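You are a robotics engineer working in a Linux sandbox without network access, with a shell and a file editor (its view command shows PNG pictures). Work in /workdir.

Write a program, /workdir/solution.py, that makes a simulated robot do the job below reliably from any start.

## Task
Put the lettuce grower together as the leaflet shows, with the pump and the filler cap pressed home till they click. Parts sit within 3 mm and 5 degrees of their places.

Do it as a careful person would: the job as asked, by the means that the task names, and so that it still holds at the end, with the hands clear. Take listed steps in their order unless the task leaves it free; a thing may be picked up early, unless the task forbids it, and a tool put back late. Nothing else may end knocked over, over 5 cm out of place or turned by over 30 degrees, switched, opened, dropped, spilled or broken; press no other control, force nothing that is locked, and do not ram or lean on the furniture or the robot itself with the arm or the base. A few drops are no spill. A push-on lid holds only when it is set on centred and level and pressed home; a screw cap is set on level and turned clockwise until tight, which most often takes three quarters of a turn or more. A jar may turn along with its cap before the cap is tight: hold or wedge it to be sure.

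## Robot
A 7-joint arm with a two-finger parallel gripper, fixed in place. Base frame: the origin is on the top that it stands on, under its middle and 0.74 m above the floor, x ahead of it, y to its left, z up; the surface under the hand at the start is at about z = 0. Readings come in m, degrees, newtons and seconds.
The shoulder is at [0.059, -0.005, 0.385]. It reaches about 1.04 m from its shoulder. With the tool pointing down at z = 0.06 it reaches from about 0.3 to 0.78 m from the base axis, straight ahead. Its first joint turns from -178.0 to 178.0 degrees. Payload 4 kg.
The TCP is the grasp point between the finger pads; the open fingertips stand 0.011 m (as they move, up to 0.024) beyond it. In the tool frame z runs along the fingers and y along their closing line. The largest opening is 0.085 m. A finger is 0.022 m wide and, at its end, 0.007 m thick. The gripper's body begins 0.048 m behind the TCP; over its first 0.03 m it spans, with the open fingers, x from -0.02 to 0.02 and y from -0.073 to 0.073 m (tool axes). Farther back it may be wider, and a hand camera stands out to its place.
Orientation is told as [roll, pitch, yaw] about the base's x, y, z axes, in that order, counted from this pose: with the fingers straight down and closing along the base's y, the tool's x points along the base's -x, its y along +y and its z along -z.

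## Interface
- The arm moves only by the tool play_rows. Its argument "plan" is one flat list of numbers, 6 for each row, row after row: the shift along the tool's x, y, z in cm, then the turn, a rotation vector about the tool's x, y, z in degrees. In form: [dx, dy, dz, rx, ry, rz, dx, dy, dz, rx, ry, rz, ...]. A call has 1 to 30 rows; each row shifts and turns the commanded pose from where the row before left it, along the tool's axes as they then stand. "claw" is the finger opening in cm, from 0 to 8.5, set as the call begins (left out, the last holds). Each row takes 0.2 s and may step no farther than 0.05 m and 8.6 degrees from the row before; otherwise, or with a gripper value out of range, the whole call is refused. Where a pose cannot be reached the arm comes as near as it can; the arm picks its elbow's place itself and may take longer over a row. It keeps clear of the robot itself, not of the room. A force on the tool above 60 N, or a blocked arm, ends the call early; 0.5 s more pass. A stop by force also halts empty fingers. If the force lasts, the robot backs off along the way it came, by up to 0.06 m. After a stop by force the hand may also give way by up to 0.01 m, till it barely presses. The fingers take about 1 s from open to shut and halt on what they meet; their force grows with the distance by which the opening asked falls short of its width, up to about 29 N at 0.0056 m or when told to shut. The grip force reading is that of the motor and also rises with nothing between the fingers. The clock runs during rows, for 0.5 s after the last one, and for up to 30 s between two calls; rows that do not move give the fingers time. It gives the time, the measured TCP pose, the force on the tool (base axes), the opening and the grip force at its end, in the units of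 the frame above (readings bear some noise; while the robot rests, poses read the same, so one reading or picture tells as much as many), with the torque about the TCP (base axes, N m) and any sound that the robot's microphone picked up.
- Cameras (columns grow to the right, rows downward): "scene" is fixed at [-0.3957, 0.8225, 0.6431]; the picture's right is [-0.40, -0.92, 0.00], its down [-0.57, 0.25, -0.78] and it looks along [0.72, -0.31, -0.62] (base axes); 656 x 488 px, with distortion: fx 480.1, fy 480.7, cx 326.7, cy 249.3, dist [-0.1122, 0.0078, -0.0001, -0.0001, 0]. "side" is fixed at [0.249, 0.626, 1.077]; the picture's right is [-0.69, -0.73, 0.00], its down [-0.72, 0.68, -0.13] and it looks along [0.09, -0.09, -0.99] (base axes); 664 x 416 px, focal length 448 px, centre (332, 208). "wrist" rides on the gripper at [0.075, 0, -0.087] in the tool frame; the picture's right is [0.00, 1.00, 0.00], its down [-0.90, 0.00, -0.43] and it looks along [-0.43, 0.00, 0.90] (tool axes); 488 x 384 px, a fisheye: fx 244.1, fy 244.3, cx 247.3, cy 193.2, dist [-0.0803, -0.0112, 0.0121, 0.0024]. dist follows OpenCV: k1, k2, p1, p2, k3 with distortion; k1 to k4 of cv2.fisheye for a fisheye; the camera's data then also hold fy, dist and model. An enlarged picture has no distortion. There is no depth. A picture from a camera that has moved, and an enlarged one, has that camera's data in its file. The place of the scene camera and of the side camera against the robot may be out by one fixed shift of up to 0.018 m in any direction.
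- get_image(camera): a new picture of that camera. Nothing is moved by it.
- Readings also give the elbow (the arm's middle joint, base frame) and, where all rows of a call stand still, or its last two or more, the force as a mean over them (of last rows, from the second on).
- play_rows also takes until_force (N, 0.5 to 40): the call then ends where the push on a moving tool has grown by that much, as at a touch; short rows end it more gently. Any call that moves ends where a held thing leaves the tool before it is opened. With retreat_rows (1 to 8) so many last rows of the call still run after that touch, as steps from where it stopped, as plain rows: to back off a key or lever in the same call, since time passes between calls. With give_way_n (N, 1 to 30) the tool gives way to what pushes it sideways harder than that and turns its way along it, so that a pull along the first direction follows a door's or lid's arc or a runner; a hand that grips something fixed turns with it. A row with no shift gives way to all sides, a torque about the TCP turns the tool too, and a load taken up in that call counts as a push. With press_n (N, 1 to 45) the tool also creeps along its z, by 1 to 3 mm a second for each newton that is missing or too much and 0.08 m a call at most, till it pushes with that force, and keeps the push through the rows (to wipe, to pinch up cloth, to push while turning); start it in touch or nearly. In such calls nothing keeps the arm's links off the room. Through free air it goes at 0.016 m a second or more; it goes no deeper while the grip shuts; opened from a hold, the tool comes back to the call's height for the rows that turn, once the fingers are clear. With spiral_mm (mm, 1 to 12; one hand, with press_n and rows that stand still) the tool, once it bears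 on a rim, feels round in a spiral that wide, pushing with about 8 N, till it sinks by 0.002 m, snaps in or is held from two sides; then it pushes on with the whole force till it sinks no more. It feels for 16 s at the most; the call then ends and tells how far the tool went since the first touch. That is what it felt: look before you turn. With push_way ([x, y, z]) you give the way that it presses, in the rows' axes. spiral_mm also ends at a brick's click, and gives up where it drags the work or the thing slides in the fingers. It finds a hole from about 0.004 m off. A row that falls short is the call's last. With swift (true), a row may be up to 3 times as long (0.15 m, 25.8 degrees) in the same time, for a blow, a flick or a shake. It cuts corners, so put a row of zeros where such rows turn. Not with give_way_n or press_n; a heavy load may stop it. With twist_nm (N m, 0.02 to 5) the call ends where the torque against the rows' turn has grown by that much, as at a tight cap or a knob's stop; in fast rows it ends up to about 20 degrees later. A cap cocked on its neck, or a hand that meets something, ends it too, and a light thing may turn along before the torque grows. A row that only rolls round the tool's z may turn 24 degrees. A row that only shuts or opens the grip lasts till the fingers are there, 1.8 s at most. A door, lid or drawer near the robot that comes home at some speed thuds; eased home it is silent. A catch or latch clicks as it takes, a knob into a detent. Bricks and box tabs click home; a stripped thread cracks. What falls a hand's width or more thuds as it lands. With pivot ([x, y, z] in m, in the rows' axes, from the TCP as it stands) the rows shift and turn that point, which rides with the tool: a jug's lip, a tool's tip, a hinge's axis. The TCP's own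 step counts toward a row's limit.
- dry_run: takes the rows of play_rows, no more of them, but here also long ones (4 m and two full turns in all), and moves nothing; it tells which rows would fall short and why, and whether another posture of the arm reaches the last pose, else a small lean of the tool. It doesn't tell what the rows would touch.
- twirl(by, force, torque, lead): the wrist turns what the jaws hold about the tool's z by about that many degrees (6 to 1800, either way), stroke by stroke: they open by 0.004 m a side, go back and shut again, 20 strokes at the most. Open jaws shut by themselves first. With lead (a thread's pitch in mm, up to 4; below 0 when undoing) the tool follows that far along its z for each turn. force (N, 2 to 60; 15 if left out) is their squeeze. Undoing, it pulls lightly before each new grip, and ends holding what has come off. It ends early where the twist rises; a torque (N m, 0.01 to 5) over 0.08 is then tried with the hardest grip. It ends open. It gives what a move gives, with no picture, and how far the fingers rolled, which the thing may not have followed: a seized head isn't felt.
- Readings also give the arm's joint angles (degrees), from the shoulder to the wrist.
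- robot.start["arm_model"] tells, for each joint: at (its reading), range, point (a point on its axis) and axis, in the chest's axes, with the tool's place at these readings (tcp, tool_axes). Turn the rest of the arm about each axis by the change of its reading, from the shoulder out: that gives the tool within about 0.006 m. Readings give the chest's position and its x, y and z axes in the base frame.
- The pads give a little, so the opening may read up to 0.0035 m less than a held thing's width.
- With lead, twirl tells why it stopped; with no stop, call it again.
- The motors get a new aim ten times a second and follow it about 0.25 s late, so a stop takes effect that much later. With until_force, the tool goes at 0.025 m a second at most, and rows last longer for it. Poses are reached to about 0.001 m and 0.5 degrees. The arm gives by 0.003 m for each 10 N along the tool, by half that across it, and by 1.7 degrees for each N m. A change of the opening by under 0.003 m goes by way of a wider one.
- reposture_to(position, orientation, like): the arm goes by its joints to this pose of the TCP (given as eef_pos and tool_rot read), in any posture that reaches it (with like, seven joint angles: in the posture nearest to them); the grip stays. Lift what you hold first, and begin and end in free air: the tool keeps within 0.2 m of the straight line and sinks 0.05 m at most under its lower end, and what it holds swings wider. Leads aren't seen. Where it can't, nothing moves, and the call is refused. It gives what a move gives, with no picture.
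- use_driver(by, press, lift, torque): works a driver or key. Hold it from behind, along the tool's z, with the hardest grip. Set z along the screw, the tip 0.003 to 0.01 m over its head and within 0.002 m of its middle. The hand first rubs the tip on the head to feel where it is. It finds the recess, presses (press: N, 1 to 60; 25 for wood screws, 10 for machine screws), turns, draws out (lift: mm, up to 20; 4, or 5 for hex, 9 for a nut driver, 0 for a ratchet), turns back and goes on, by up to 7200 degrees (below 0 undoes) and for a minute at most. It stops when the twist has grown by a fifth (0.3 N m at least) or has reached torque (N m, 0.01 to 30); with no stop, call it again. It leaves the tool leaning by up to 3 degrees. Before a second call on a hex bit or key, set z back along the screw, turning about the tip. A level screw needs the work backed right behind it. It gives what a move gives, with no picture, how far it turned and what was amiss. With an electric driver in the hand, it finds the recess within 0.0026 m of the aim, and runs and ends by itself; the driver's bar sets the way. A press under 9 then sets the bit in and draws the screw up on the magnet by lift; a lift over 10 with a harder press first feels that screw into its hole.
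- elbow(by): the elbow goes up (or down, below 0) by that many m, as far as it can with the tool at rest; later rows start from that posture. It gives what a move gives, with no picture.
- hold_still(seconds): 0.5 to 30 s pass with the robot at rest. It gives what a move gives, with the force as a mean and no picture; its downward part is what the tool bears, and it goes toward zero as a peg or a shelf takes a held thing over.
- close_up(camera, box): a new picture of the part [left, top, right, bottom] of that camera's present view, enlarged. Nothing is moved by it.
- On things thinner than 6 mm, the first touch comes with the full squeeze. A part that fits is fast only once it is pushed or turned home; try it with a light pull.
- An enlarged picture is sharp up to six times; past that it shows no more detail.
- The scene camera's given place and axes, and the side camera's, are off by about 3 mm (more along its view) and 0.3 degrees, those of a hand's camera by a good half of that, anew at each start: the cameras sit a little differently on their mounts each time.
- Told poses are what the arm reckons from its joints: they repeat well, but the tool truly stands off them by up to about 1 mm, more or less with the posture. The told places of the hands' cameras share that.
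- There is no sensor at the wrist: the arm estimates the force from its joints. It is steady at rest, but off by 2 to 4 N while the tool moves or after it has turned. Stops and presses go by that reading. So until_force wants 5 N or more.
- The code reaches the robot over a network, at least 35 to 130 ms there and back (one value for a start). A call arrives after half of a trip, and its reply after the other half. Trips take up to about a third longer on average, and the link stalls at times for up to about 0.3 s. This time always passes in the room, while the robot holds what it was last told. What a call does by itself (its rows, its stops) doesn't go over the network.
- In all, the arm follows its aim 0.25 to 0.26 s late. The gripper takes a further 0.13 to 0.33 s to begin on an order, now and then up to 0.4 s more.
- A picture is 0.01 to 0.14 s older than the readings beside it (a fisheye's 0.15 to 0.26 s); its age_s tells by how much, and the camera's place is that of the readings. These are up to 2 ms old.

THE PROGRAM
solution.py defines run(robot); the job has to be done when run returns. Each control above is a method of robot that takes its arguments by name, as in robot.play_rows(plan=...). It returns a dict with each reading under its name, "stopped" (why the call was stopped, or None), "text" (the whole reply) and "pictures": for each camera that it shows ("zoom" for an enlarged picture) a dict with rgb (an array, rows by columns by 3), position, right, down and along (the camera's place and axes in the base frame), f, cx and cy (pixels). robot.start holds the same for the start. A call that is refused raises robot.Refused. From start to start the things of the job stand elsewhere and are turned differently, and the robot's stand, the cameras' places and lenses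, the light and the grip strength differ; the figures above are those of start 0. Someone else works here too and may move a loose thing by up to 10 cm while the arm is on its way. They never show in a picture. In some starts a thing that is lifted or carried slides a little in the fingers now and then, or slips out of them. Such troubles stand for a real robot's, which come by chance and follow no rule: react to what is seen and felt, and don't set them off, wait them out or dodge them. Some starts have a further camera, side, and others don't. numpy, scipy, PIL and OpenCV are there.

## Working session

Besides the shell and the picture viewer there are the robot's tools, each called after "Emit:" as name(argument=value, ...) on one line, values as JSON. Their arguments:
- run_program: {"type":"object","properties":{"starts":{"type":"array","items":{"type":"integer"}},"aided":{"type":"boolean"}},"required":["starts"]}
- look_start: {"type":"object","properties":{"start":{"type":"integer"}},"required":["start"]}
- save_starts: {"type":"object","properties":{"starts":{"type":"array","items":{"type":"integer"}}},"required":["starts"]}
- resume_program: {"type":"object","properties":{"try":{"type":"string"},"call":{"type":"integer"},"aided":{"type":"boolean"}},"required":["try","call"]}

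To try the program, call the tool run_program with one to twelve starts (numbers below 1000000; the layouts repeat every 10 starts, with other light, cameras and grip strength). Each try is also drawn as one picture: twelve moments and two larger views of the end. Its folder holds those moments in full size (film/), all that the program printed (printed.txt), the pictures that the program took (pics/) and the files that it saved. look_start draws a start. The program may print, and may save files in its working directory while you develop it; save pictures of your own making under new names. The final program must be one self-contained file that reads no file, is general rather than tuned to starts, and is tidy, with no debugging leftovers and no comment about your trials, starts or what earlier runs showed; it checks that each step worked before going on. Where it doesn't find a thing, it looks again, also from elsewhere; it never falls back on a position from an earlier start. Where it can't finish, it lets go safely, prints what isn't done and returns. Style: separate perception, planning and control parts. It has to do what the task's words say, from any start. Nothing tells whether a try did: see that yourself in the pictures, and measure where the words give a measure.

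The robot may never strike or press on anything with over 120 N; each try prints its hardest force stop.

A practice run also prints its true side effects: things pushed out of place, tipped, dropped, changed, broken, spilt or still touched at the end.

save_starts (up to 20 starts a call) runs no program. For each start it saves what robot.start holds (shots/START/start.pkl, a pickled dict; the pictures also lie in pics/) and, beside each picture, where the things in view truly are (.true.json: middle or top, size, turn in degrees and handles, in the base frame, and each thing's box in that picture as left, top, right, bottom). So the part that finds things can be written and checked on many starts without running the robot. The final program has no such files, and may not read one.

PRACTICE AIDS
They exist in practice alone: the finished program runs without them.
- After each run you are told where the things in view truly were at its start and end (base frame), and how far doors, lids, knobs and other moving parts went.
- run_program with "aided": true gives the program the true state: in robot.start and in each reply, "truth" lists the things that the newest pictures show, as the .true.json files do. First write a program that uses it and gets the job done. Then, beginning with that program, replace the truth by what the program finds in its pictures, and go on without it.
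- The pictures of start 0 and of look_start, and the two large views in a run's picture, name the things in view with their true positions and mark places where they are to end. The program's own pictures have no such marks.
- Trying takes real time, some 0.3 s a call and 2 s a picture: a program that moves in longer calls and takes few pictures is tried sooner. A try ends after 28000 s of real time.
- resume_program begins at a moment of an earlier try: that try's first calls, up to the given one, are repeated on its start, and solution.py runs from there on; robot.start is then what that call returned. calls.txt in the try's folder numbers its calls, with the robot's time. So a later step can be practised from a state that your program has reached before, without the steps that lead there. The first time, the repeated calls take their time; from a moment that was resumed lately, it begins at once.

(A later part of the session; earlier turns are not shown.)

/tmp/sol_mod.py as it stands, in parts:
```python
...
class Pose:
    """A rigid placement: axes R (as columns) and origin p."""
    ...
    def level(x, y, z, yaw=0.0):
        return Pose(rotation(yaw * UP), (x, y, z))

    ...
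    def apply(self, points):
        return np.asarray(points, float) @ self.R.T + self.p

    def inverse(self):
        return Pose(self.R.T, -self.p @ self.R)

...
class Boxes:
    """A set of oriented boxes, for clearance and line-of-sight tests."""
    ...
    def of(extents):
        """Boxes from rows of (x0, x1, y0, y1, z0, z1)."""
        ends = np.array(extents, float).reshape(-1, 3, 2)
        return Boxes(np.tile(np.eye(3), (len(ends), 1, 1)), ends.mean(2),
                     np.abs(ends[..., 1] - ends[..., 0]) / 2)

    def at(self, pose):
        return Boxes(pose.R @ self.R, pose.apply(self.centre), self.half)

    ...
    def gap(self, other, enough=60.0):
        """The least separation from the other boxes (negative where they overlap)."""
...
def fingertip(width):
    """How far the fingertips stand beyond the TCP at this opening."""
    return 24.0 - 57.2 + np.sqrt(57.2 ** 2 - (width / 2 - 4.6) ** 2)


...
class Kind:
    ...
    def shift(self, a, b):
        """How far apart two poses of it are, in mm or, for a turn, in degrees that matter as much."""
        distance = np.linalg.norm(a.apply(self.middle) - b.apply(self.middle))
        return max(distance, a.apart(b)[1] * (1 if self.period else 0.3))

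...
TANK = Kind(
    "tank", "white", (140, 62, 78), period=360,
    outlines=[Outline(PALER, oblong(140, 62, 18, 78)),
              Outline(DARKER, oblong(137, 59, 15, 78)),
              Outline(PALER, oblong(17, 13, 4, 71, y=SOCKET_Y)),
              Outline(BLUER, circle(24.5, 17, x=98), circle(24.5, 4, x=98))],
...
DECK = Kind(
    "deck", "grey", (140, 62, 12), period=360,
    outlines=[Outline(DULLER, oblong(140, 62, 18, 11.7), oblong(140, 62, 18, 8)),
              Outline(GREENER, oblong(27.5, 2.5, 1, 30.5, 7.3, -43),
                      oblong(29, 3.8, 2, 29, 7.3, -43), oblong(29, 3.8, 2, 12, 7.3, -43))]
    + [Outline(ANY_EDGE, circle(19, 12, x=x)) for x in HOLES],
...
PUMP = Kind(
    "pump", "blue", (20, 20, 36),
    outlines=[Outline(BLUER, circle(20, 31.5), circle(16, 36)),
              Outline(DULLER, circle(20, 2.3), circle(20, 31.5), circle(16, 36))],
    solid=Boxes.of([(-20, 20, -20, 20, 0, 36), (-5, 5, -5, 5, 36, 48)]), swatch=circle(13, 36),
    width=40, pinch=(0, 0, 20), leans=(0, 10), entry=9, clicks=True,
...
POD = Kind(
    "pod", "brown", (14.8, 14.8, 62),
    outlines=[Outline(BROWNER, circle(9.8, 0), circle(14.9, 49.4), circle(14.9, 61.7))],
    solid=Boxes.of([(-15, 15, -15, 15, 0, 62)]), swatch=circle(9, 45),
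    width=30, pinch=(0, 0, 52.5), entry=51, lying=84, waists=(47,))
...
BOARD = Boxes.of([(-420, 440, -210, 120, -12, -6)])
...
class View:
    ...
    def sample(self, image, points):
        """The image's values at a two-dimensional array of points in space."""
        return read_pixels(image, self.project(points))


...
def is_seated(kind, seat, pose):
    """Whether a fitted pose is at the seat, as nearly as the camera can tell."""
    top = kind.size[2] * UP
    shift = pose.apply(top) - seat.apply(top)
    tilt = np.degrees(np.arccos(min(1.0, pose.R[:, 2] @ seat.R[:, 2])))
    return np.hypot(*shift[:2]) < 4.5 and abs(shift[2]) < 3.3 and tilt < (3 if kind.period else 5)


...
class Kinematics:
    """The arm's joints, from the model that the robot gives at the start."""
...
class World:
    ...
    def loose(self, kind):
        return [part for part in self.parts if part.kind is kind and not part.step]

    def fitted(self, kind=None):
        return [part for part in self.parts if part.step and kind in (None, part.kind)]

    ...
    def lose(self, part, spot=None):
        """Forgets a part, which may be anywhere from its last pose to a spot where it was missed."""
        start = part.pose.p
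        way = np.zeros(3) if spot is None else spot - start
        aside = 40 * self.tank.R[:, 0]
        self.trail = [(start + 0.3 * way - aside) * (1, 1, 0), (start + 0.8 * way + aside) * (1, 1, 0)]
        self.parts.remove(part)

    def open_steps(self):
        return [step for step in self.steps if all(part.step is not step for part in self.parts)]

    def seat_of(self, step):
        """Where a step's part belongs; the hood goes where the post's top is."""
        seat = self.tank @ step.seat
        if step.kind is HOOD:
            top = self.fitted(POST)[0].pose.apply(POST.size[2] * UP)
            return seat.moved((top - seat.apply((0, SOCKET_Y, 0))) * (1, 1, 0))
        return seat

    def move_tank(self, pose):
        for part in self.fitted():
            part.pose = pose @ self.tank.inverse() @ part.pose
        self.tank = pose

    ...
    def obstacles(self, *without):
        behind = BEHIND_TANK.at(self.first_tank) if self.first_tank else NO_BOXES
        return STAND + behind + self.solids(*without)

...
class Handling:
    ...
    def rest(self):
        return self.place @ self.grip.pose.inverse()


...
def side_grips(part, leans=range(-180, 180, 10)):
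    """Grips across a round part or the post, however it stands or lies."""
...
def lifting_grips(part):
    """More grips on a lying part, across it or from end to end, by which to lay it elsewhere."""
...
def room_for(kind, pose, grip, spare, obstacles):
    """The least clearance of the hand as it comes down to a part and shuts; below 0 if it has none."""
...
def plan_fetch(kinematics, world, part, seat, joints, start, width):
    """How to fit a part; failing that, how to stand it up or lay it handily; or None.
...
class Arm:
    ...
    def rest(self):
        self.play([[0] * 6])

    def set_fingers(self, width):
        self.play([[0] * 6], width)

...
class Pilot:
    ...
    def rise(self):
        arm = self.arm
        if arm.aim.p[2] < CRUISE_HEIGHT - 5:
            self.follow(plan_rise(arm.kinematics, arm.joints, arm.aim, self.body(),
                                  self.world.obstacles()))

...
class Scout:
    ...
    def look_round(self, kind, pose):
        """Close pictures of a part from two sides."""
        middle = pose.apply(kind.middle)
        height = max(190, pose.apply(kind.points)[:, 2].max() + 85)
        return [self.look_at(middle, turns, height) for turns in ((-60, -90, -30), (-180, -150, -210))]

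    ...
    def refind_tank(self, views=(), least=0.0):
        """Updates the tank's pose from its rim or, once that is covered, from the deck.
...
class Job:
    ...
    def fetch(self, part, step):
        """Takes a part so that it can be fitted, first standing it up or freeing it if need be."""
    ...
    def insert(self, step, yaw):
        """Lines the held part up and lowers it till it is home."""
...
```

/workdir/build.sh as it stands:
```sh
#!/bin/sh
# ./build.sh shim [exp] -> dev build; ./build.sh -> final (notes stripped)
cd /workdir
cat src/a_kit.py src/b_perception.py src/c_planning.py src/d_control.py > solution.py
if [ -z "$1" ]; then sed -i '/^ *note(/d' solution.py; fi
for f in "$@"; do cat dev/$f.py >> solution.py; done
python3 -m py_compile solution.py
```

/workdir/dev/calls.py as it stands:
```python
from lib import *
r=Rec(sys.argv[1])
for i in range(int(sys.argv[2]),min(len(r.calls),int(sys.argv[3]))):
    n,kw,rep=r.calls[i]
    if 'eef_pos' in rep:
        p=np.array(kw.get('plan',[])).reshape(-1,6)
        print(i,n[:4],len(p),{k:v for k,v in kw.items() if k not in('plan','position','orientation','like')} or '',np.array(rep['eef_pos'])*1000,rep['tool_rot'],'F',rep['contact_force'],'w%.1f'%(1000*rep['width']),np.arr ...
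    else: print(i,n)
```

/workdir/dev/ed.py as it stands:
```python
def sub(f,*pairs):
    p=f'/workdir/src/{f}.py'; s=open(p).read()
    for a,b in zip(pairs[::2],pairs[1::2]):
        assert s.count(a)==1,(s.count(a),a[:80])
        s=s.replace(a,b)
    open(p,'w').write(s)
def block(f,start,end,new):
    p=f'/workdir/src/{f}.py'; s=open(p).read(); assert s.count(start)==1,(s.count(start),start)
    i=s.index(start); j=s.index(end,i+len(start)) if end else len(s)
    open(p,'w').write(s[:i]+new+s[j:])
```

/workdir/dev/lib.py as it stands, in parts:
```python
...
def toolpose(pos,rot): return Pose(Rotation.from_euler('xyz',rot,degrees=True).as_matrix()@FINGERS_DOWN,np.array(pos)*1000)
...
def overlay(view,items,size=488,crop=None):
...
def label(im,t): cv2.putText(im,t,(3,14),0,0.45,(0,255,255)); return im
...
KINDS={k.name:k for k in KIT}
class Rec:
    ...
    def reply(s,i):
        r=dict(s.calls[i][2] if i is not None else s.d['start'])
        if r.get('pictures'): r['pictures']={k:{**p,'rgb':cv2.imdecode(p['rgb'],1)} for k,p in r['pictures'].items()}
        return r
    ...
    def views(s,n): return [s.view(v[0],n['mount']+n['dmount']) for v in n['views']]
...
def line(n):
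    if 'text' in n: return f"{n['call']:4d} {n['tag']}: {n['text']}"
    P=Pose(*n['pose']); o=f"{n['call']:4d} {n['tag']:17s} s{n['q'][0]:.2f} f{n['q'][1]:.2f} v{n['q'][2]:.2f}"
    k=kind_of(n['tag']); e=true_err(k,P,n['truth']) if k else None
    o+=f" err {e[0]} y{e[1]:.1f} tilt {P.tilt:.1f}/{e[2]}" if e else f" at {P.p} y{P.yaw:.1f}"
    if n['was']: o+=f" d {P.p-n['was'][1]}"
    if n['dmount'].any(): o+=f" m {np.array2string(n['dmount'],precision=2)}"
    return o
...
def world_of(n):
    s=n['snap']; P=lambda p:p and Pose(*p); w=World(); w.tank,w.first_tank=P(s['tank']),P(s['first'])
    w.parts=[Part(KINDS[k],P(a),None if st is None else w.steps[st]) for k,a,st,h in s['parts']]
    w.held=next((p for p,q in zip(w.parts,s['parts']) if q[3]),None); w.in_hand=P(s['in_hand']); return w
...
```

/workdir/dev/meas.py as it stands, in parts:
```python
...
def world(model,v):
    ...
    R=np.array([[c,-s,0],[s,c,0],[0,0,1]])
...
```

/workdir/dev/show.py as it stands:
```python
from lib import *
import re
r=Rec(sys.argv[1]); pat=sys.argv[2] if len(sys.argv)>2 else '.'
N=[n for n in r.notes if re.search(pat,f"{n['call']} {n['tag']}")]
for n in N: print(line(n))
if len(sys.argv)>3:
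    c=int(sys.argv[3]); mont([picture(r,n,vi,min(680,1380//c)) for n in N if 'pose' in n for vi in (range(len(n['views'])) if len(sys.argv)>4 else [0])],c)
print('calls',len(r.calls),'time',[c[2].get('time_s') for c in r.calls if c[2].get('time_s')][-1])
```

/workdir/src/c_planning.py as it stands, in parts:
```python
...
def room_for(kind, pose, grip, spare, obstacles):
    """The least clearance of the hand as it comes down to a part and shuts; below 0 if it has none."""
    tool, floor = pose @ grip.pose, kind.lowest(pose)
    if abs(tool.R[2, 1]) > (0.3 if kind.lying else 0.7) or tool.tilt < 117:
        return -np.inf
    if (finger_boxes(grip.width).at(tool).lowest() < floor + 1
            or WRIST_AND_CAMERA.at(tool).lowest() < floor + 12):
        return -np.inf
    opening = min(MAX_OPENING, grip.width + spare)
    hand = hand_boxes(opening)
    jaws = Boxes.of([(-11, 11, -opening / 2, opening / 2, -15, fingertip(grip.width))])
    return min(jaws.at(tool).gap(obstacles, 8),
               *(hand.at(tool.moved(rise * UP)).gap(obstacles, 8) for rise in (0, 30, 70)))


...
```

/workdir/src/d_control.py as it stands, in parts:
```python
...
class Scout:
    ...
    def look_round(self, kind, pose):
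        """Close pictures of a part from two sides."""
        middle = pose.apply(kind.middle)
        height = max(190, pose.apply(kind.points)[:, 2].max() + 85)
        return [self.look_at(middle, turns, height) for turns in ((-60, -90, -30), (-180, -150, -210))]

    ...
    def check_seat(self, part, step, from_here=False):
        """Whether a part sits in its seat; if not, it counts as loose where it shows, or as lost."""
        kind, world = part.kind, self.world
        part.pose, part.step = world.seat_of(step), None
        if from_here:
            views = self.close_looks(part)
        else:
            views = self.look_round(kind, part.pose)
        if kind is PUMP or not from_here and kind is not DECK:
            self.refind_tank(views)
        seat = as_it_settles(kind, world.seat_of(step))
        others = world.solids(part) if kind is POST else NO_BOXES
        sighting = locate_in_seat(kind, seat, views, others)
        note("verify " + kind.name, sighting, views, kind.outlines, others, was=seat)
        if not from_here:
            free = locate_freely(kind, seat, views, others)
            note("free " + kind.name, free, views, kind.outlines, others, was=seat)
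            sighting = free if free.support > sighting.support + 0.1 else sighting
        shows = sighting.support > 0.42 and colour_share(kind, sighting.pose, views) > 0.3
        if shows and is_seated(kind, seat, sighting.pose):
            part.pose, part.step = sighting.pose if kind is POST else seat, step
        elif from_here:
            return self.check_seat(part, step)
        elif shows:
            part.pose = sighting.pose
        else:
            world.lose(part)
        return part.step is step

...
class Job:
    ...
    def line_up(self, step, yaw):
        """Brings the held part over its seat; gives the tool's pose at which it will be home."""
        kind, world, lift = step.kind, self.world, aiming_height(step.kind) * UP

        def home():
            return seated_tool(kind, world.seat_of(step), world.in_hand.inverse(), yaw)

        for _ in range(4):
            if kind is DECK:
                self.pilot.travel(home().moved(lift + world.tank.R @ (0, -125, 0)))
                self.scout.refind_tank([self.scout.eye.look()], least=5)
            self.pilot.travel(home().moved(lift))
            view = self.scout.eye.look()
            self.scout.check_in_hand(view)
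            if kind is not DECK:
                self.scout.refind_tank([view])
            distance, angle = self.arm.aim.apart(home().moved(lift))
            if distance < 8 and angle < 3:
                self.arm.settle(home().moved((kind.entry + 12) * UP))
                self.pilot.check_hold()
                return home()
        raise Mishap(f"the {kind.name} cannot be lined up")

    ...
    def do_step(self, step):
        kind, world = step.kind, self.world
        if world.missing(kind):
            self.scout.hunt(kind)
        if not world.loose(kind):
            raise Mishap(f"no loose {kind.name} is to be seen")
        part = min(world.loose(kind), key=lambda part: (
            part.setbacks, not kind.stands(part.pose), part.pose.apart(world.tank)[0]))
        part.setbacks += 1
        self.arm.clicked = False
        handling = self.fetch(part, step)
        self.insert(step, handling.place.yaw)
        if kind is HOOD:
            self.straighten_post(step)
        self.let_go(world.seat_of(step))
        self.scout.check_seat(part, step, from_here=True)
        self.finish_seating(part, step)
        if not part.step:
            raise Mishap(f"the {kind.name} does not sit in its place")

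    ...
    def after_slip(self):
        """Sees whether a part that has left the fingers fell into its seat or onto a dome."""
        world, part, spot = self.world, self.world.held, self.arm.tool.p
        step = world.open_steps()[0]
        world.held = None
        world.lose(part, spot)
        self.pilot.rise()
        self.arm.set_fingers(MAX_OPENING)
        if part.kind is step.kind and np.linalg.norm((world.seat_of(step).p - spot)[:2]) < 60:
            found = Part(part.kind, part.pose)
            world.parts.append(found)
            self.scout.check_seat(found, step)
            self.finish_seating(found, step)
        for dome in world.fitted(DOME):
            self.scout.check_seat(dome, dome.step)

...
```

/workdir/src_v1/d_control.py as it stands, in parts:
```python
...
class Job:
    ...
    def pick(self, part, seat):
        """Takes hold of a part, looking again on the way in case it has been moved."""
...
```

View /workdir/v.png

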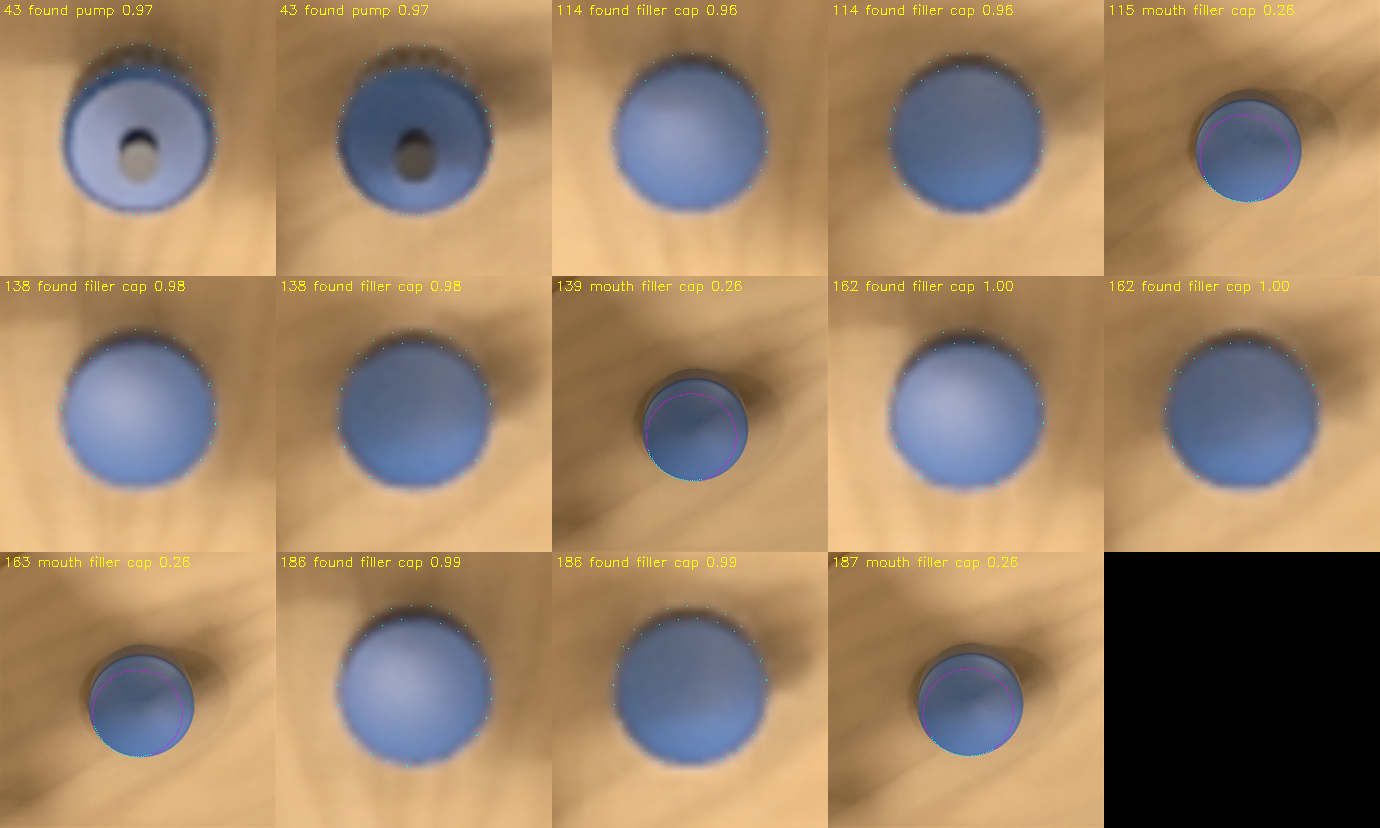

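```bash
cd /workdir/dev && python3 calls.py 027_start32 392 404; python3 calls.py 027_start32 488 494; python3 show.py 027_start32 '^(39|40|41|49|50)\d ' | cut -c1-150
```

```text
392 play 9  [112.9 557.  126.2] [-0.2, -0.1, -90.2] F [1.7, 0.2, -1.2] w34.3   
393 play 13 {'until_force': 12} [112.4 556.8  67.1] [-0.2, -0.1, -90.2] F [-0.7, -0.2, 1.5] w34.3   
394 play 1  [112.4 556.9  67.3] [-0.2, -0.1, -90.2] F [-1.0, -0.3, 0.7] w34.3   
395 play 7 {'until_force': 7} [113.7 558.1  52. ] [0.0, 0.2, -90.2] F [1.0, 0.4, -0.9] w0.0   stopped in row 7: the force on the tool chang
396 get_image
397 get_image
398 play 1  [113.6 558.1  52. ] [0.0, 0.2, -90.2] F [1.2, 0.4, -0.9] w0.0   
399 play 9  [113.3 561.7  78.9] [0.0, 1.1, -90.2] F [0.6, 5.1, 6.0] w0.0   stopped in row 2: the held thing left the too
400 get_image
401 get_image
402 play 14  [133.1 608.7 343.3] [-0.3, -0.7, -69.6] F [-1.8, 0.8, -2.1] w0.0   
403 get_image
488 play 1  [111.9 556.8  38.3] [0.1, -0.4, -89.9] F [1.7, 0.4, 0.4] w59.7   
489 get_image
490 play 1 {'claw': 0.0} [111.8 556.8  38.2] [0.1, -0.4, -89.9] F [1.9, 0.0, -0.3] w34.3   
491 play 9  [112.4 556.9 125.8] [0.1, -0.2, -90.4] F [1.4, 0.6, 0.3] w0.0   stopped in row 9: the held thing left the too
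492 get_image
493 get_image
 391 between filler cap s0.90 f0.81 v1.00 err [ 0.5 -0.8  0. ] y0.0 tilt 0.0/0
 396 mishap: the filler cap has left the fingers
 400 event: play_rows heard=None stopped=stopped in row 2: the held thing left the tool; the commanded pose is now the measured one w=0.0 at=[0.1133, 
 400 mishap: the arm stopped short: stopped in row 2: the held thing left the tool; the commanded pose is now the measured one
 406 guess filler cap  s1.00 f1.00 v1.00 err [ 0.9 -1.2  0. ] y0.0 tilt 0.0/0
 410 found filler cap  s0.98 f0.96 v1.00 err [ 0.4 -0.5  0. ] y0.0 tilt 0.0/0
 411 mouth filler cap  s0.26 f0.10 v1.00 err [ 0.5 -3.2  0. ] y0.0 tilt 180.0/0
 415 refind filler cap s0.94 f0.90 v1.00 err [ 0.2 -0.4  0. ] y0.0 tilt 0.0/0
 490 between filler cap s0.89 f0.79 v1.00 err [ 0.5 -0.   0. ] y0.0 tilt 0.0/0
 492 event: play_rows heard=None stopped=stopped in row 9: the held thing left the tool; the commanded pose is now the measured one w=0.0 at=[0.1124, 
 492 mishap: the filler cap has left the fingers
 501 guess filler cap  s1.00 f1.00 v1.00 err [ 1.1 -0.7  0. ] y0.0 tilt 0.0/0
 505 found filler cap  s1.00 f1.00 v1.00 err [ 0.9 -0.1  0. ] y0.0 tilt 0.0/0
 506 mouth filler cap  s0.26 f0.10 v1.00 err [ 1.  -2.7  0. ] y0.0 tilt 180.0/0
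calls 778 time 1311.2
```

```bash
cd /workdir/dev && cat > /tmp/e6.py <<'EOF'
import sys; sys.path.insert(0,'/workdir/dev')
from ed import *
sub('c_planning','''    jaws = Boxes.of([(-11, 11, -opening / 2, opening / 2, -15, fingertip(grip.width))])
    return min(jaws.at(tool).gap(obstacles, 8),
''','''    swept = Boxes.of([(-11, 11, side * grip.width / 2, side * opening / 2, -15, fingertip(grip.width))
                      for side in (-1, 1)])
    return min(swept.at(tool).gap(obstacles, 8),
''')
sub('d_control','''        world.lose(part, spot)
        self.pilot.rise()
''','''        world.lose(part, spot)
        self.arm.set_fingers(5)
        self.pilot.rise()
''','''        if kind is PUMP or not from_here and kind is not DECK:
            self.refind_tank(views)
''','''            if kind is not DECK:
                self.refind_tank(views)
''','''        if shows and is_seated(kind, seat, sighting.pose):
            part.pose, part.step''','''        if kind is DECK and kind.shift(seat, sighting.pose) < 12:     # it may have nudged the tank
            seat = Pose.level(*sighting.pose.p[:2], seat.p[2], sighting.pose.yaw)
        if shows and is_seated(kind, seat, sighting.pose):
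            if kind is DECK:
                world.move_tank(seat @ step.seat.inverse())
            part.pose, part.step''',
'''self.scout.refind_tank([view])
''','''self.scout.refind_tank([view], least=0 if world.fitted(DECK) else 3.5)
''','''        self.arm.clicked = False
        handling = self.fetch(part, step)
''','''        self.arm.clicked = False
        if kind is DECK:
            self.scout.refind_tank(self.scout.look_round(TANK, world.tank))
        handling = self.fetch(part, step)
''','''        height = max(190, pose.apply(kind.points)[:, 2].max() + 85)
''','''        height = max(190, pose.apply(kind.points)[:, 2].max() + max(85, 0.9 * kind.size[0]))
''')
EOF
python3 /tmp/e6.py; cd .. ; ./build.sh shim x3
```

```text
(no output)
```

Emit:
run_program(starts=[31,32], aided=true)

```text
start 31: the program ran to its end; ended at 815 s after 328 calls; force stops 0; side effects: none; picture: runs/028_start31/film.png
truly, at the start (base frame, m): grow deck middle [0.138, 0.298, 0.027], turned -90.0 degrees; net basket middle [0.572, 0.203, 0.04], turned -180.0 degrees; seed pod middle [0.567, 0.293, 0.043], turned -180.0 degrees; clear dome middle [0.452, 0.403, 0.031], turned -180.0 degrees; net basket middle [0.652, 0.203, 0.04], turned -180.0 degrees; seed pod middle [0.647, 0.293, 0.043], turned -180.0 degrees; clear dome middle [0.537, 0.403, 0.031], turned -180.0 degrees; net basket middle [0.732, 0.203, 0.04], turned -180.0 degrees; seed pod middle [0.727, 0.293, 0.043], turned -180.0 degrees; clear dome middle [0.622, 0.403, 0.031], turned -180.0 degrees; lamp post middle [0.737, 0.403, 0.122], turned -180.0 degrees; lamp hood middle [-0.012, 0.303, 0.024], turned -90.0 degrees; water pump middle [0.267, 0.398, 0.036], turned -180.0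 degrees; filler cap middle [0.347, 0.398, 0.02], turned -180.0 degrees; grower leaflet middle [0.454, -0.032, 0.133], turned 166.0 degrees; grower tank middle [0.372, 0.245, 0.051], turned -180.0 degrees
truly, at the end (base frame, m): grow deck middle [0.138, 0.298, 0.027], turned -90.0 degrees; net basket middle [0.572, 0.203, 0.04], turned -180.0 degrees; seed pod middle [0.567, 0.293, 0.043], turned -180.0 degrees; clear dome middle [0.452, 0.403, 0.031], turned -180.0 degrees; net basket middle [0.652, 0.203, 0.04], turned -180.0 degrees; seed pod middle [0.647, 0.293, 0.043], turned -180.0 degrees; clear dome middle [0.537, 0.403, 0.031], turned -180.0 degrees; net basket middle [0.732, 0.203, 0.04], turned -180.0 degrees; seed pod middle [0.727, 0.293, 0.043], turned -180.0 degrees; clear dome middle [0.622, 0.403, 0.031], turned -180.0 degrees; lamp post middle [0.737, 0.403, 0.122], turned -180.0 degrees; lamp hood middle [-0.012, 0.303, 0.024], turned -90.0 degrees; water pump middle [0.335, 0.37, 0.036], turned 164.0 degrees; filler cap middle [0.349, 0.406, 0.02], turned 179.0 degrees
32 Setback with the pump: the pump has left the fingers
86 Setback with the pump: no loose pump is to be seen
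136 Setback with the pump: no loose pump is to be seen
186 Setback with the pump: no loose pump is to be seen
229 Setback with the pump: no loose pump is to be seen
276 Setback with the pump: no loose pump is to be seen
325 Setback with the pump: no loose pump is to be seen
Not fitted: pump, deck, filler cap, basket, basket, basket, pod, pod, pod, dome, dome, dome

start 32: the program ran to its end; ended at 620 s after 358 calls; force stops 0; side effects: none; picture: runs/028_start32/film.png
truly, at the start (base frame, m): grow deck middle [0.088, 0.448, 0.027], turned -90.0 degrees; net basket middle [0.522, 0.353, 0.04], turned -180.0 degrees; seed pod middle [0.517, 0.443, 0.043], turned -180.0 degrees; clear dome middle [0.402, 0.553, 0.031], turned -180.0 degrees; net basket middle [0.602, 0.353, 0.04], turned -180.0 degrees; seed pod middle [0.597, 0.443, 0.043], turned -180.0 degrees; clear dome middle [0.487, 0.553, 0.031], turned -180.0 degrees; net basket middle [0.682, 0.353, 0.04], turned -180.0 degrees; seed pod middle [0.677, 0.443, 0.043], turned -180.0 degrees; clear dome middle [0.572, 0.553, 0.031], turned -180.0 degrees; lamp post middle [0.687, 0.553, 0.122], turned -180.0 degrees; lamp hood middle [-0.061, 0.453, 0.024], turned -90.0 degrees; water pump middle [0.217, 0.548, 0.036], turned -180.0 degrees; filler cap middle [0.297, 0.548, 0.02], turned -180.0 degrees; grower leaflet middle [0.386, 0.108, 0.133], turned 167.0 degrees; grower tank middle [0.322, 0.395, 0.051], turned -180.0 degrees
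truly, at the end (base frame, m): grow deck middle [0.322, 0.408, 0.097], turned 180.0 degrees; net basket middle [0.281, 0.408, 0.082], turned 180.0 degrees; seed pod middle [0.281, 0.408, 0.089], turned -180.0 degrees; clear dome middle [0.402, 0.553, 0.031], turned -180.0 degrees; net basket middle [0.349, 0.408, 0.082], turned 180.0 degrees; seed pod middle [0.348, 0.407, 0.089], turned 180.0 degrees; clear dome middle [0.487, 0.553, 0.031], turned -180.0 degrees; net basket middle [0.421, 0.407, 0.082], turned 145.0 degrees; seed pod middle [0.414, 0.319, 0.024], turned 94.0 degrees; clear dome middle [0.572, 0.553, 0.031], turned -180.0 degrees; lamp post middle [0.687, 0.553, 0.122], turned -180.0 degrees; lamp hood middle [-0.061, 0.453, 0.024], turned -90.0 degrees; water pump middle [0.224, 0.408, 0.044], turned 180.0 degrees; filler cap middle [0.217, 0.408, 0.102], turned 170.0 degrees; grower leaflet middle [0.386, 0.108, 0.133], turned 167.0 degrees; grower tank middle [0.322, 0.395, 0.051], turned 180.0 degrees
31 Setback with the pump: the pump has left the fingers
111 Setback with the filler cap: the filler cap has left the fingers
198 Setback with the basket: the basket has left the fingers
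308 Setback with the pod: the pod has left the fingers
344 Setback with the pod: no grip on the pod is free and within reach
346 Setback with the pod: no grip on the pod is free and within reach
348 Setback with the pod: no grip on the pod is free and within reach
350 Setback with the pod: no grip on the pod is free and within reach
352 Setback with the pod: no grip on the pod is free and within reach
354 Setback with the pod: no grip on the pod is free and within reach
Not fitted: pod, dome, dome, dome
```

```bash
cd /workdir/dev && python3 show.py 028_start31 '^([3-9]\d) ' | cut -c1-150; echo; python3 show.py 028_start32 '^\d+ (guess|found|mouth|drop|set|mishap|free|moved|insert)' | cut -c1-150|head -40;  python3 show.py 028_start31 '^([3-5]\d) (found|guess)' 4 all >/dev/null; cp ../v.png ../v1.png; python3 - <<'EOF'
from lib import *
r=Rec('028_start32'); n=[n for n in r.notes if n['tag']=='found pod'][-1]
A=[overlay(v,[(POD.outlines,Pose(*n['pose']))],460) for v in r.views(n)]
i=[n for n in r.notes if n['tag']=='dropped'][-1]['call']-1
s=r.reply(i)['pictures']['scene']['rgb'][...,::-1]; A.append(cv2.resize(s[100:400,150:450],(460,460)))
b=np.hstack(A); a=cv2.imread('/workdir/v1.png')[:690]; cv2.imwrite('/workdir/v.png',np.vstack([a,b]))
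EOF
```

```text
  30 event: play_rows heard=thud stopped=None w=0.0451 at=[0.3169, 0.3302, 0.1484]
  32 dropped: pump row 4/23
  32 mishap: the pump has left the fingers
  42 guess pump        s0.97 f0.96 v0.88 err [ 1.8 -1.3 -0. ] y0.0 tilt 0.0/0
  46 found pump        s0.90 f0.87 v0.94 err [ 0.6 -1.4 -0. ] y0.0 tilt 0.0/0
  46 guess pump        s0.53 f0.42 v0.68 err [ -55.8 -111.2   -0.3] y0.0 tilt 90.0/0
  50 found pump        s0.51 f0.15 v0.78 err [ -69.2 -110.2   15.9] y0.0 tilt 166.7/0
  50 guess pump        s0.41 f0.20 v0.82 err [ 8.6 27.8 -4.3] y0.0 tilt 90.0/0
  54 found pump        s0.74 f0.33 v0.32 err [ 20.7  31.3 -36.8] y0.0 tilt 165.6/0
  62 guess pump        s0.47 f0.29 v0.30 err [-374.7 -249.4  -16.3] y0.0 tilt 90.0/0
  69 found pump        s0.33 f0.30 v0.86 err [-370.8 -223.7  -16.3] y0.0 tilt 90.0/0
  69 guess pump        s0.35 f0.20 v0.26 err [-367.4 -247.8   -4.3] y0.0 tilt 90.0/0
  73 found pump        s0.29 f0.15 v0.83 err [-379.2 -217.6   -4.3] y0.0 tilt 90.0/0
  86 mishap: no loose pump is to be seen
  92 guess pump        s1.00 f1.00 v0.89 err [ 1.4 -1.2 -0. ] y0.0 tilt 0.0/0
  96 found pump        s0.93 f0.91 v0.94 err [ 0.5 -1.2 -0. ] y0.0 tilt 0.0/0
  96 guess pump        s0.50 f0.37 v0.71 err [15.3 34.1 -0. ] y0.0 tilt 180.0/0
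calls 327 time 809.1

  31 dropped: pump row 4/14
  31 mishap: the pump has left the fingers
  41 free pump         s0.31 f0.08 v1.00 err [   2.  -141.2   14.9] y0.0 tilt 32.8/0 d [-18.4  -1.6  10.8]
  45 guess pump        s0.95 f0.91 v1.00 err [ 0.7 -1.2  0. ] y0.0 tilt 0.0/0
  49 found pump        s0.96 f0.96 v1.00 err [ 0.7 -0.5  0. ] y0.0 tilt 0.0/0
  67 insert: proud 0.4 F [0.7, -0.3, 1.8] click True
  93 insert: proud -0.5 F [-0.7, 1.0, 2.8] click False
 111 dropped: filler cap row 2/13
 111 mishap: the filler cap has left the fingers
 121 guess filler cap  s1.00 f1.00 v1.00 err [ 0.5 -1.5  0. ] y0.0 tilt 0.0/0
 125 found filler cap  s1.00 f1.00 v1.00 err [ 0.4 -1.2  0. ] y0.0 tilt 0.0/0
 126 mouth filler cap  s0.26 f0.10 v1.00 err [-0.1 -3.9  0. ] y0.0 tilt 180.0/0
 144 insert: proud -0.4 F [-0.3, -1.1, -1.8] click True
 163 insert: proud 0.2 F [-0.9, 0.7, 0.9] click False
 182 insert: proud -0.0 F [-0.4, -0.5, -0.2] click False
 198 dropped: basket row 10/17
 198 mishap: the basket has left the fingers
 208 free basket       s0.21 f0.03 v1.00 err [ 69.6  -0.8 -13.5] y0.0 tilt 6.3/0 d [ -3.8   1.1 -12.9]
 212 guess basket      s0.88 f0.78 v0.55 err [-0.2 -1.9 -0.1] y0.0 tilt 75.0/75
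 216 found basket      s0.86 f0.81 v0.57 err [-0.  -0.2 -0.1] y0.0 tilt 75.0/75
 232 set down: 0.8 [-1.4, 0.6, 1.1]
 239 found basket      s0.90 f0.87 v1.00 err [ 0.3 -0.5 -0.5] y0.0 tilt 0.0/0
 253 insert: proud -0.1 F [-1.2, -1.4, 0.8] click False
 273 insert: proud 0.1 F [-0.2, 0.4, -0.6] click False
 293 insert: proud 0.1 F [-0.6, 0.5, 0.7] click False
 308 dropped: pod row 13/17
 308 mishap: the pod has left the fingers
 318 free pod          s0.55 f0.12 v1.00 err [73.9  0.1 -6.7] y0.0 tilt 1.9/0 d [ 2.   0.5 -6.7]
 322 guess pod         s1.00 f1.00 v0.09 err [-120.1 -136.5  -46.3] y0.0 tilt 180.0/0
 326 found pod         s0.28 f0.11 v1.00 err [-128.7 -134.5  -64. ] y0.0 tilt 84.0/0
 326 guess pod         s0.90 f0.49 v0.24 err [   3.4 -102.1  -64. ] y0.0 tilt 84.0/0
 330 found pod         s0.36 f0.25 v1.00 err [-23.3 -99.  -64. ] y0.0 tilt 84.0/0
 330 guess pod         s0.83 f0.50 v0.55 err [ -2.1 -13.1   1. ] y0.0 tilt 84.0/85
 334 found pod         s0.81 f0.56 v1.00 err [ 0.  -1.4  1. ] y0.0 tilt 84.0/85
 344 mishap: no grip on the pod is free and within reach
 346 mishap: no grip on the pod is free and within reach
 348 mishap: no grip on the pod is free and within reach
 350 mishap: no grip on the pod is free and within reach
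 352 mishap: no grip on the pod is free and within reach
 354 mishap: no grip on the pod is free and within reach
```

View /workdir/v.png

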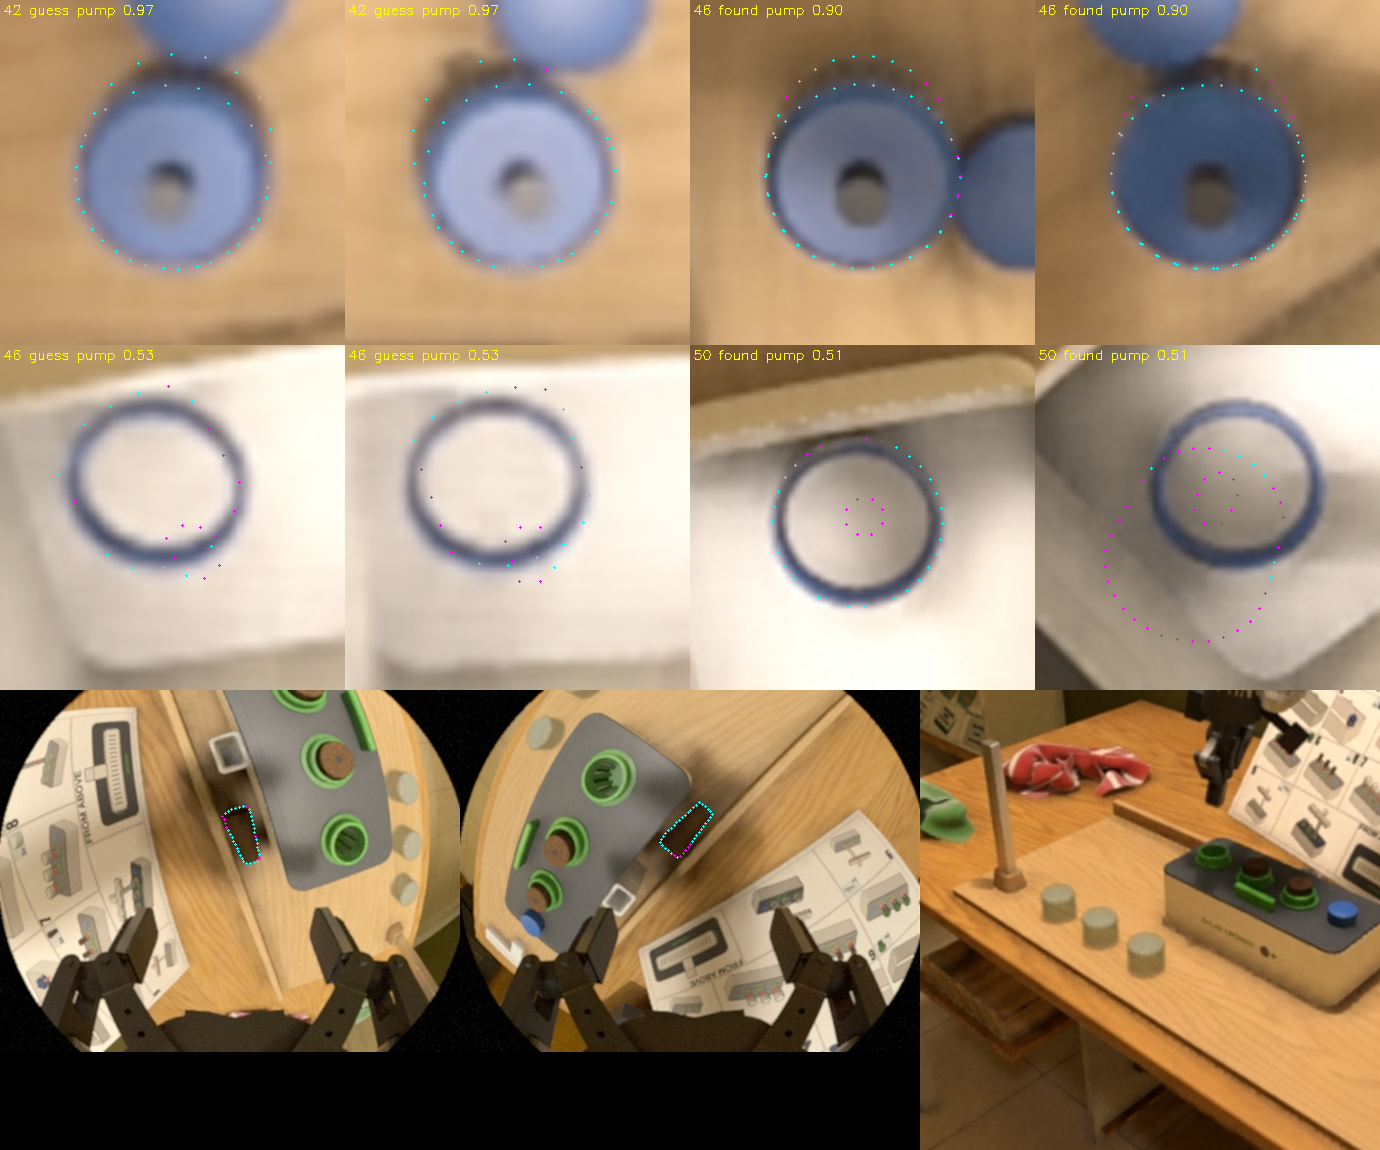

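```bash
cd /workdir/dev && cat > t_plan.py <<'EOF'
from lib import *
r=Rec(sys.argv[1]); n=[n for n in r.notes if n['call']>=int(sys.argv[2])][0]; print(line(n))
w=world_of(n); kind=KINDS[sys.argv[3]]; K=Kinematics(r.d['start'])
q=[c[2] for c in r.calls[:n['call']] if 'eef_pos' in c[2]][-1]; tool=toolpose(q['eef_pos'],q['tool_rot']); J=np.array(q['joint angles'])
part=max(w.loose(kind),key=lambda p:p.pose.tilt); L=w.tank.inverse()@part.pose; print('local',L.apply(kind.middle),L.R[:,2])
obs=w.obstacles(part)+BOARD.at(w.first_tank)
for name,G in (('side',side_grips(part)),('lift',lifting_grips(part))):
    R=sorted([(room_for(kind,part.pose,g,10,obs),round(g.width),round((part.pose@g.pose).tilt)) for g in G],reverse=True); print(name,len(R),[(round(float(a),1),b,c) for a,b,c in R[:5]])
t=time.time(); p=plan_fetch(K,w,part,w.seat_of(w.open_steps()[0]),J,tool,85); print(p and (p[0].fits,p[0].pick.p,p[0].pick.tilt,p[0].grip.width,p[0].rest.p,p[0].rest.tilt),time.time()-t)
EOF
python3 t_plan.py 028_start32 344 pod
```

```text
 344 mishap: no grip on the pod is free and within reach
local [-90.1 100.7  13. ] [ 1.  -0.2  0.1]
side 864 [(-12.3, 30, 164), (-12.6, 30, 165), (-12.6, 30, 165), (-13.2, 30, 164), (-20.5, 30, 164)]
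lift 2640 [(-12.3, 30, 164), (-12.6, 30, 165), (-12.6, 30, 165), (-13.2, 30, 164), (-16.9, 30, 174)]
None 0.5080878734588623
```

```bash
cd /workdir/dev && python3 - <<'EOF'
from lib import *
r=Rec('028_start32'); n=[n for n in r.notes if n['tag']=='found pod'][-1]
print([t for t in n['truth'] if 'board' in t['name'] or 'leaflet' in t['name']])
w=world_of(n); T=[]
for z in (0,16,22,28):
  row=[]
  for v in r.views(n):
    x,y=np.meshgrid(np.arange(-200,-100,0.5),np.arange(60,170,0.5)); P=w.tank.apply(np.stack([x,y,0*x+z],-1))
    im=v.sample(v.rgb,P); im=(np.clip(im/200,0,1)**0.6*255).astype(np.uint8)[...,::-1].copy()
    for yy in range(70,170,10): cv2.line(im,(0,(yy-60)*2),(12,(yy-60)*2),(255,0,0)); cv2.putText(im,str(yy),(14,(yy-60)*2+4),0,0.3,(255,0,0))
    row.append(label(im,f'z{z}'))
  T.append(np.vstack(row))
cv2.imwrite('/workdir/v.png',cv2.resize(np.hstack(T),None,fx=1.6,fy=1.6))
EOF
```

```text
[{'name': 'grower leaflet', 'centre': [0.386, 0.108, 0.133], 'size': [0.42, 0.193, 0.265], 'yaw': 167.0, 'tilt': 0, 'foot_top_z': [0.0, 0.265]}]
```

View /workdir/v.png

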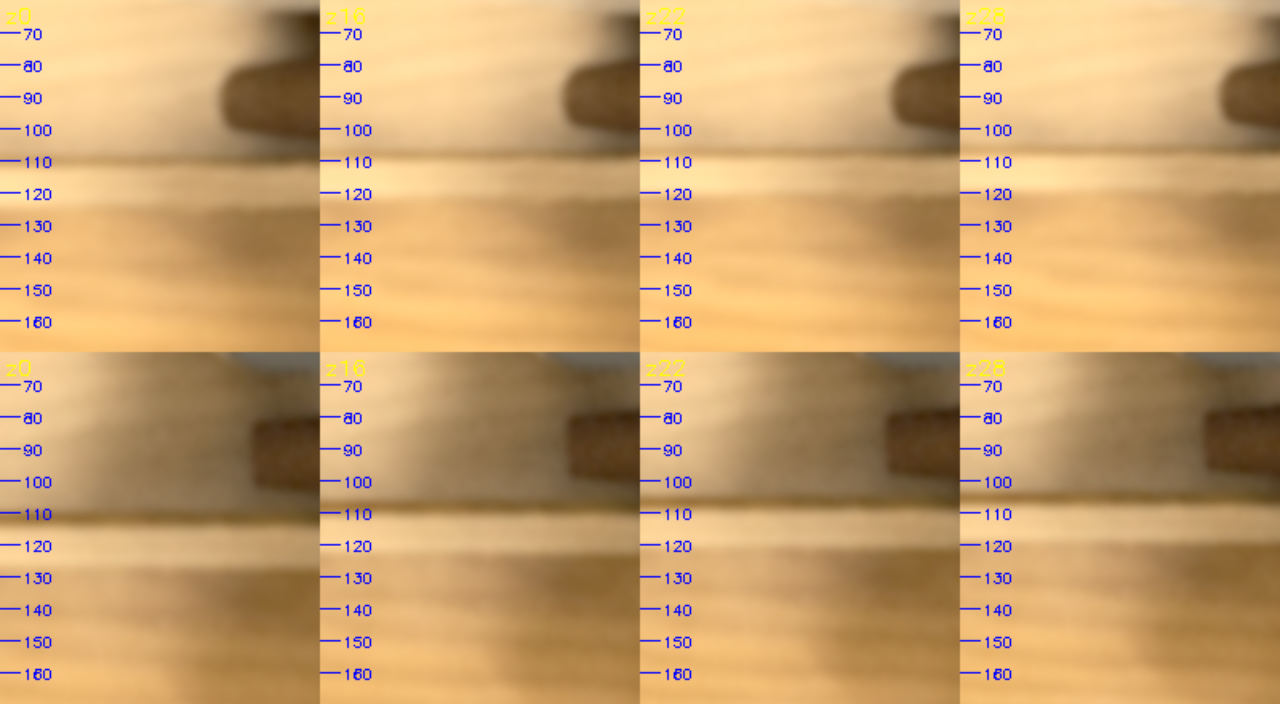

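```bash
cd /workdir/dev && python3 show.py 028_start32 '^3(3[4-9]|4[0-4]) ' 3 | cut -c1-150; python3 calls.py 028_start32 333 345
```

```text
 334 found pod         s0.81 f0.56 v1.00 err [ 0.  -1.4  1. ] y0.0 tilt 84.0/85
 338 refind pod        s0.74 f0.34 v0.53 err [ -1.6 -12.3   1. ] y0.0 tilt 84.0/85
 343 descent: None
 344 mishap: no grip on the pod is free and within reach
calls 357 time 619.9
333 get_image
334 play 10 {'claw': 8.5} [412.9 317.3 114.5] [-5.9, -0.1, -91.0] F [5.3, -3.6, -0.9] w85.1   
335 play 5 {'until_force': 12} [413.4 317.1  94.6] [-5.9, -0.1, -91.0] F [-0.7, 0.0, -1.4] w85.1   
336 play 1  [413.6 317.2  95. ] [-5.8, -0.1, -91.0] F [-0.4, -0.6, -1.3] w85.1   
337 get_image
338 play 4  [413.4 306.7  95.6] [-6.1, 0.1, -99.9] F [-0.6, 1.1, -0.8] w85.1   
339 play 3  [413.4 306.7  95.5] [-6.1, 0.1, -100.4] F [-1.1, 0.7, 0.1] w85.1   
340 play 3  [414.3 305.8  95.6] [-6.1, 0.1, -99.9] F [-0.1, 1.6, -0.2] w85.1   
341 play 13 {'until_force': 9} [417.2 305.7  51.7] [-5.2, 0.1, -100.0] F [-1.1, -2.5, 0.6] w85.5   stopped in row 11: the force on the tool chan
342 play 1  [417.2 305.8  51.7] [-5.3, 0.1, -100.1] F [-1.1, -2.6, 1.2] w85.5   
343 play 3  [417.2 305.7  95.9] [-5.4, 0.2, -100.0] F [-1.3, -1.5, -0.7] w85.1   
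344 get_image
```

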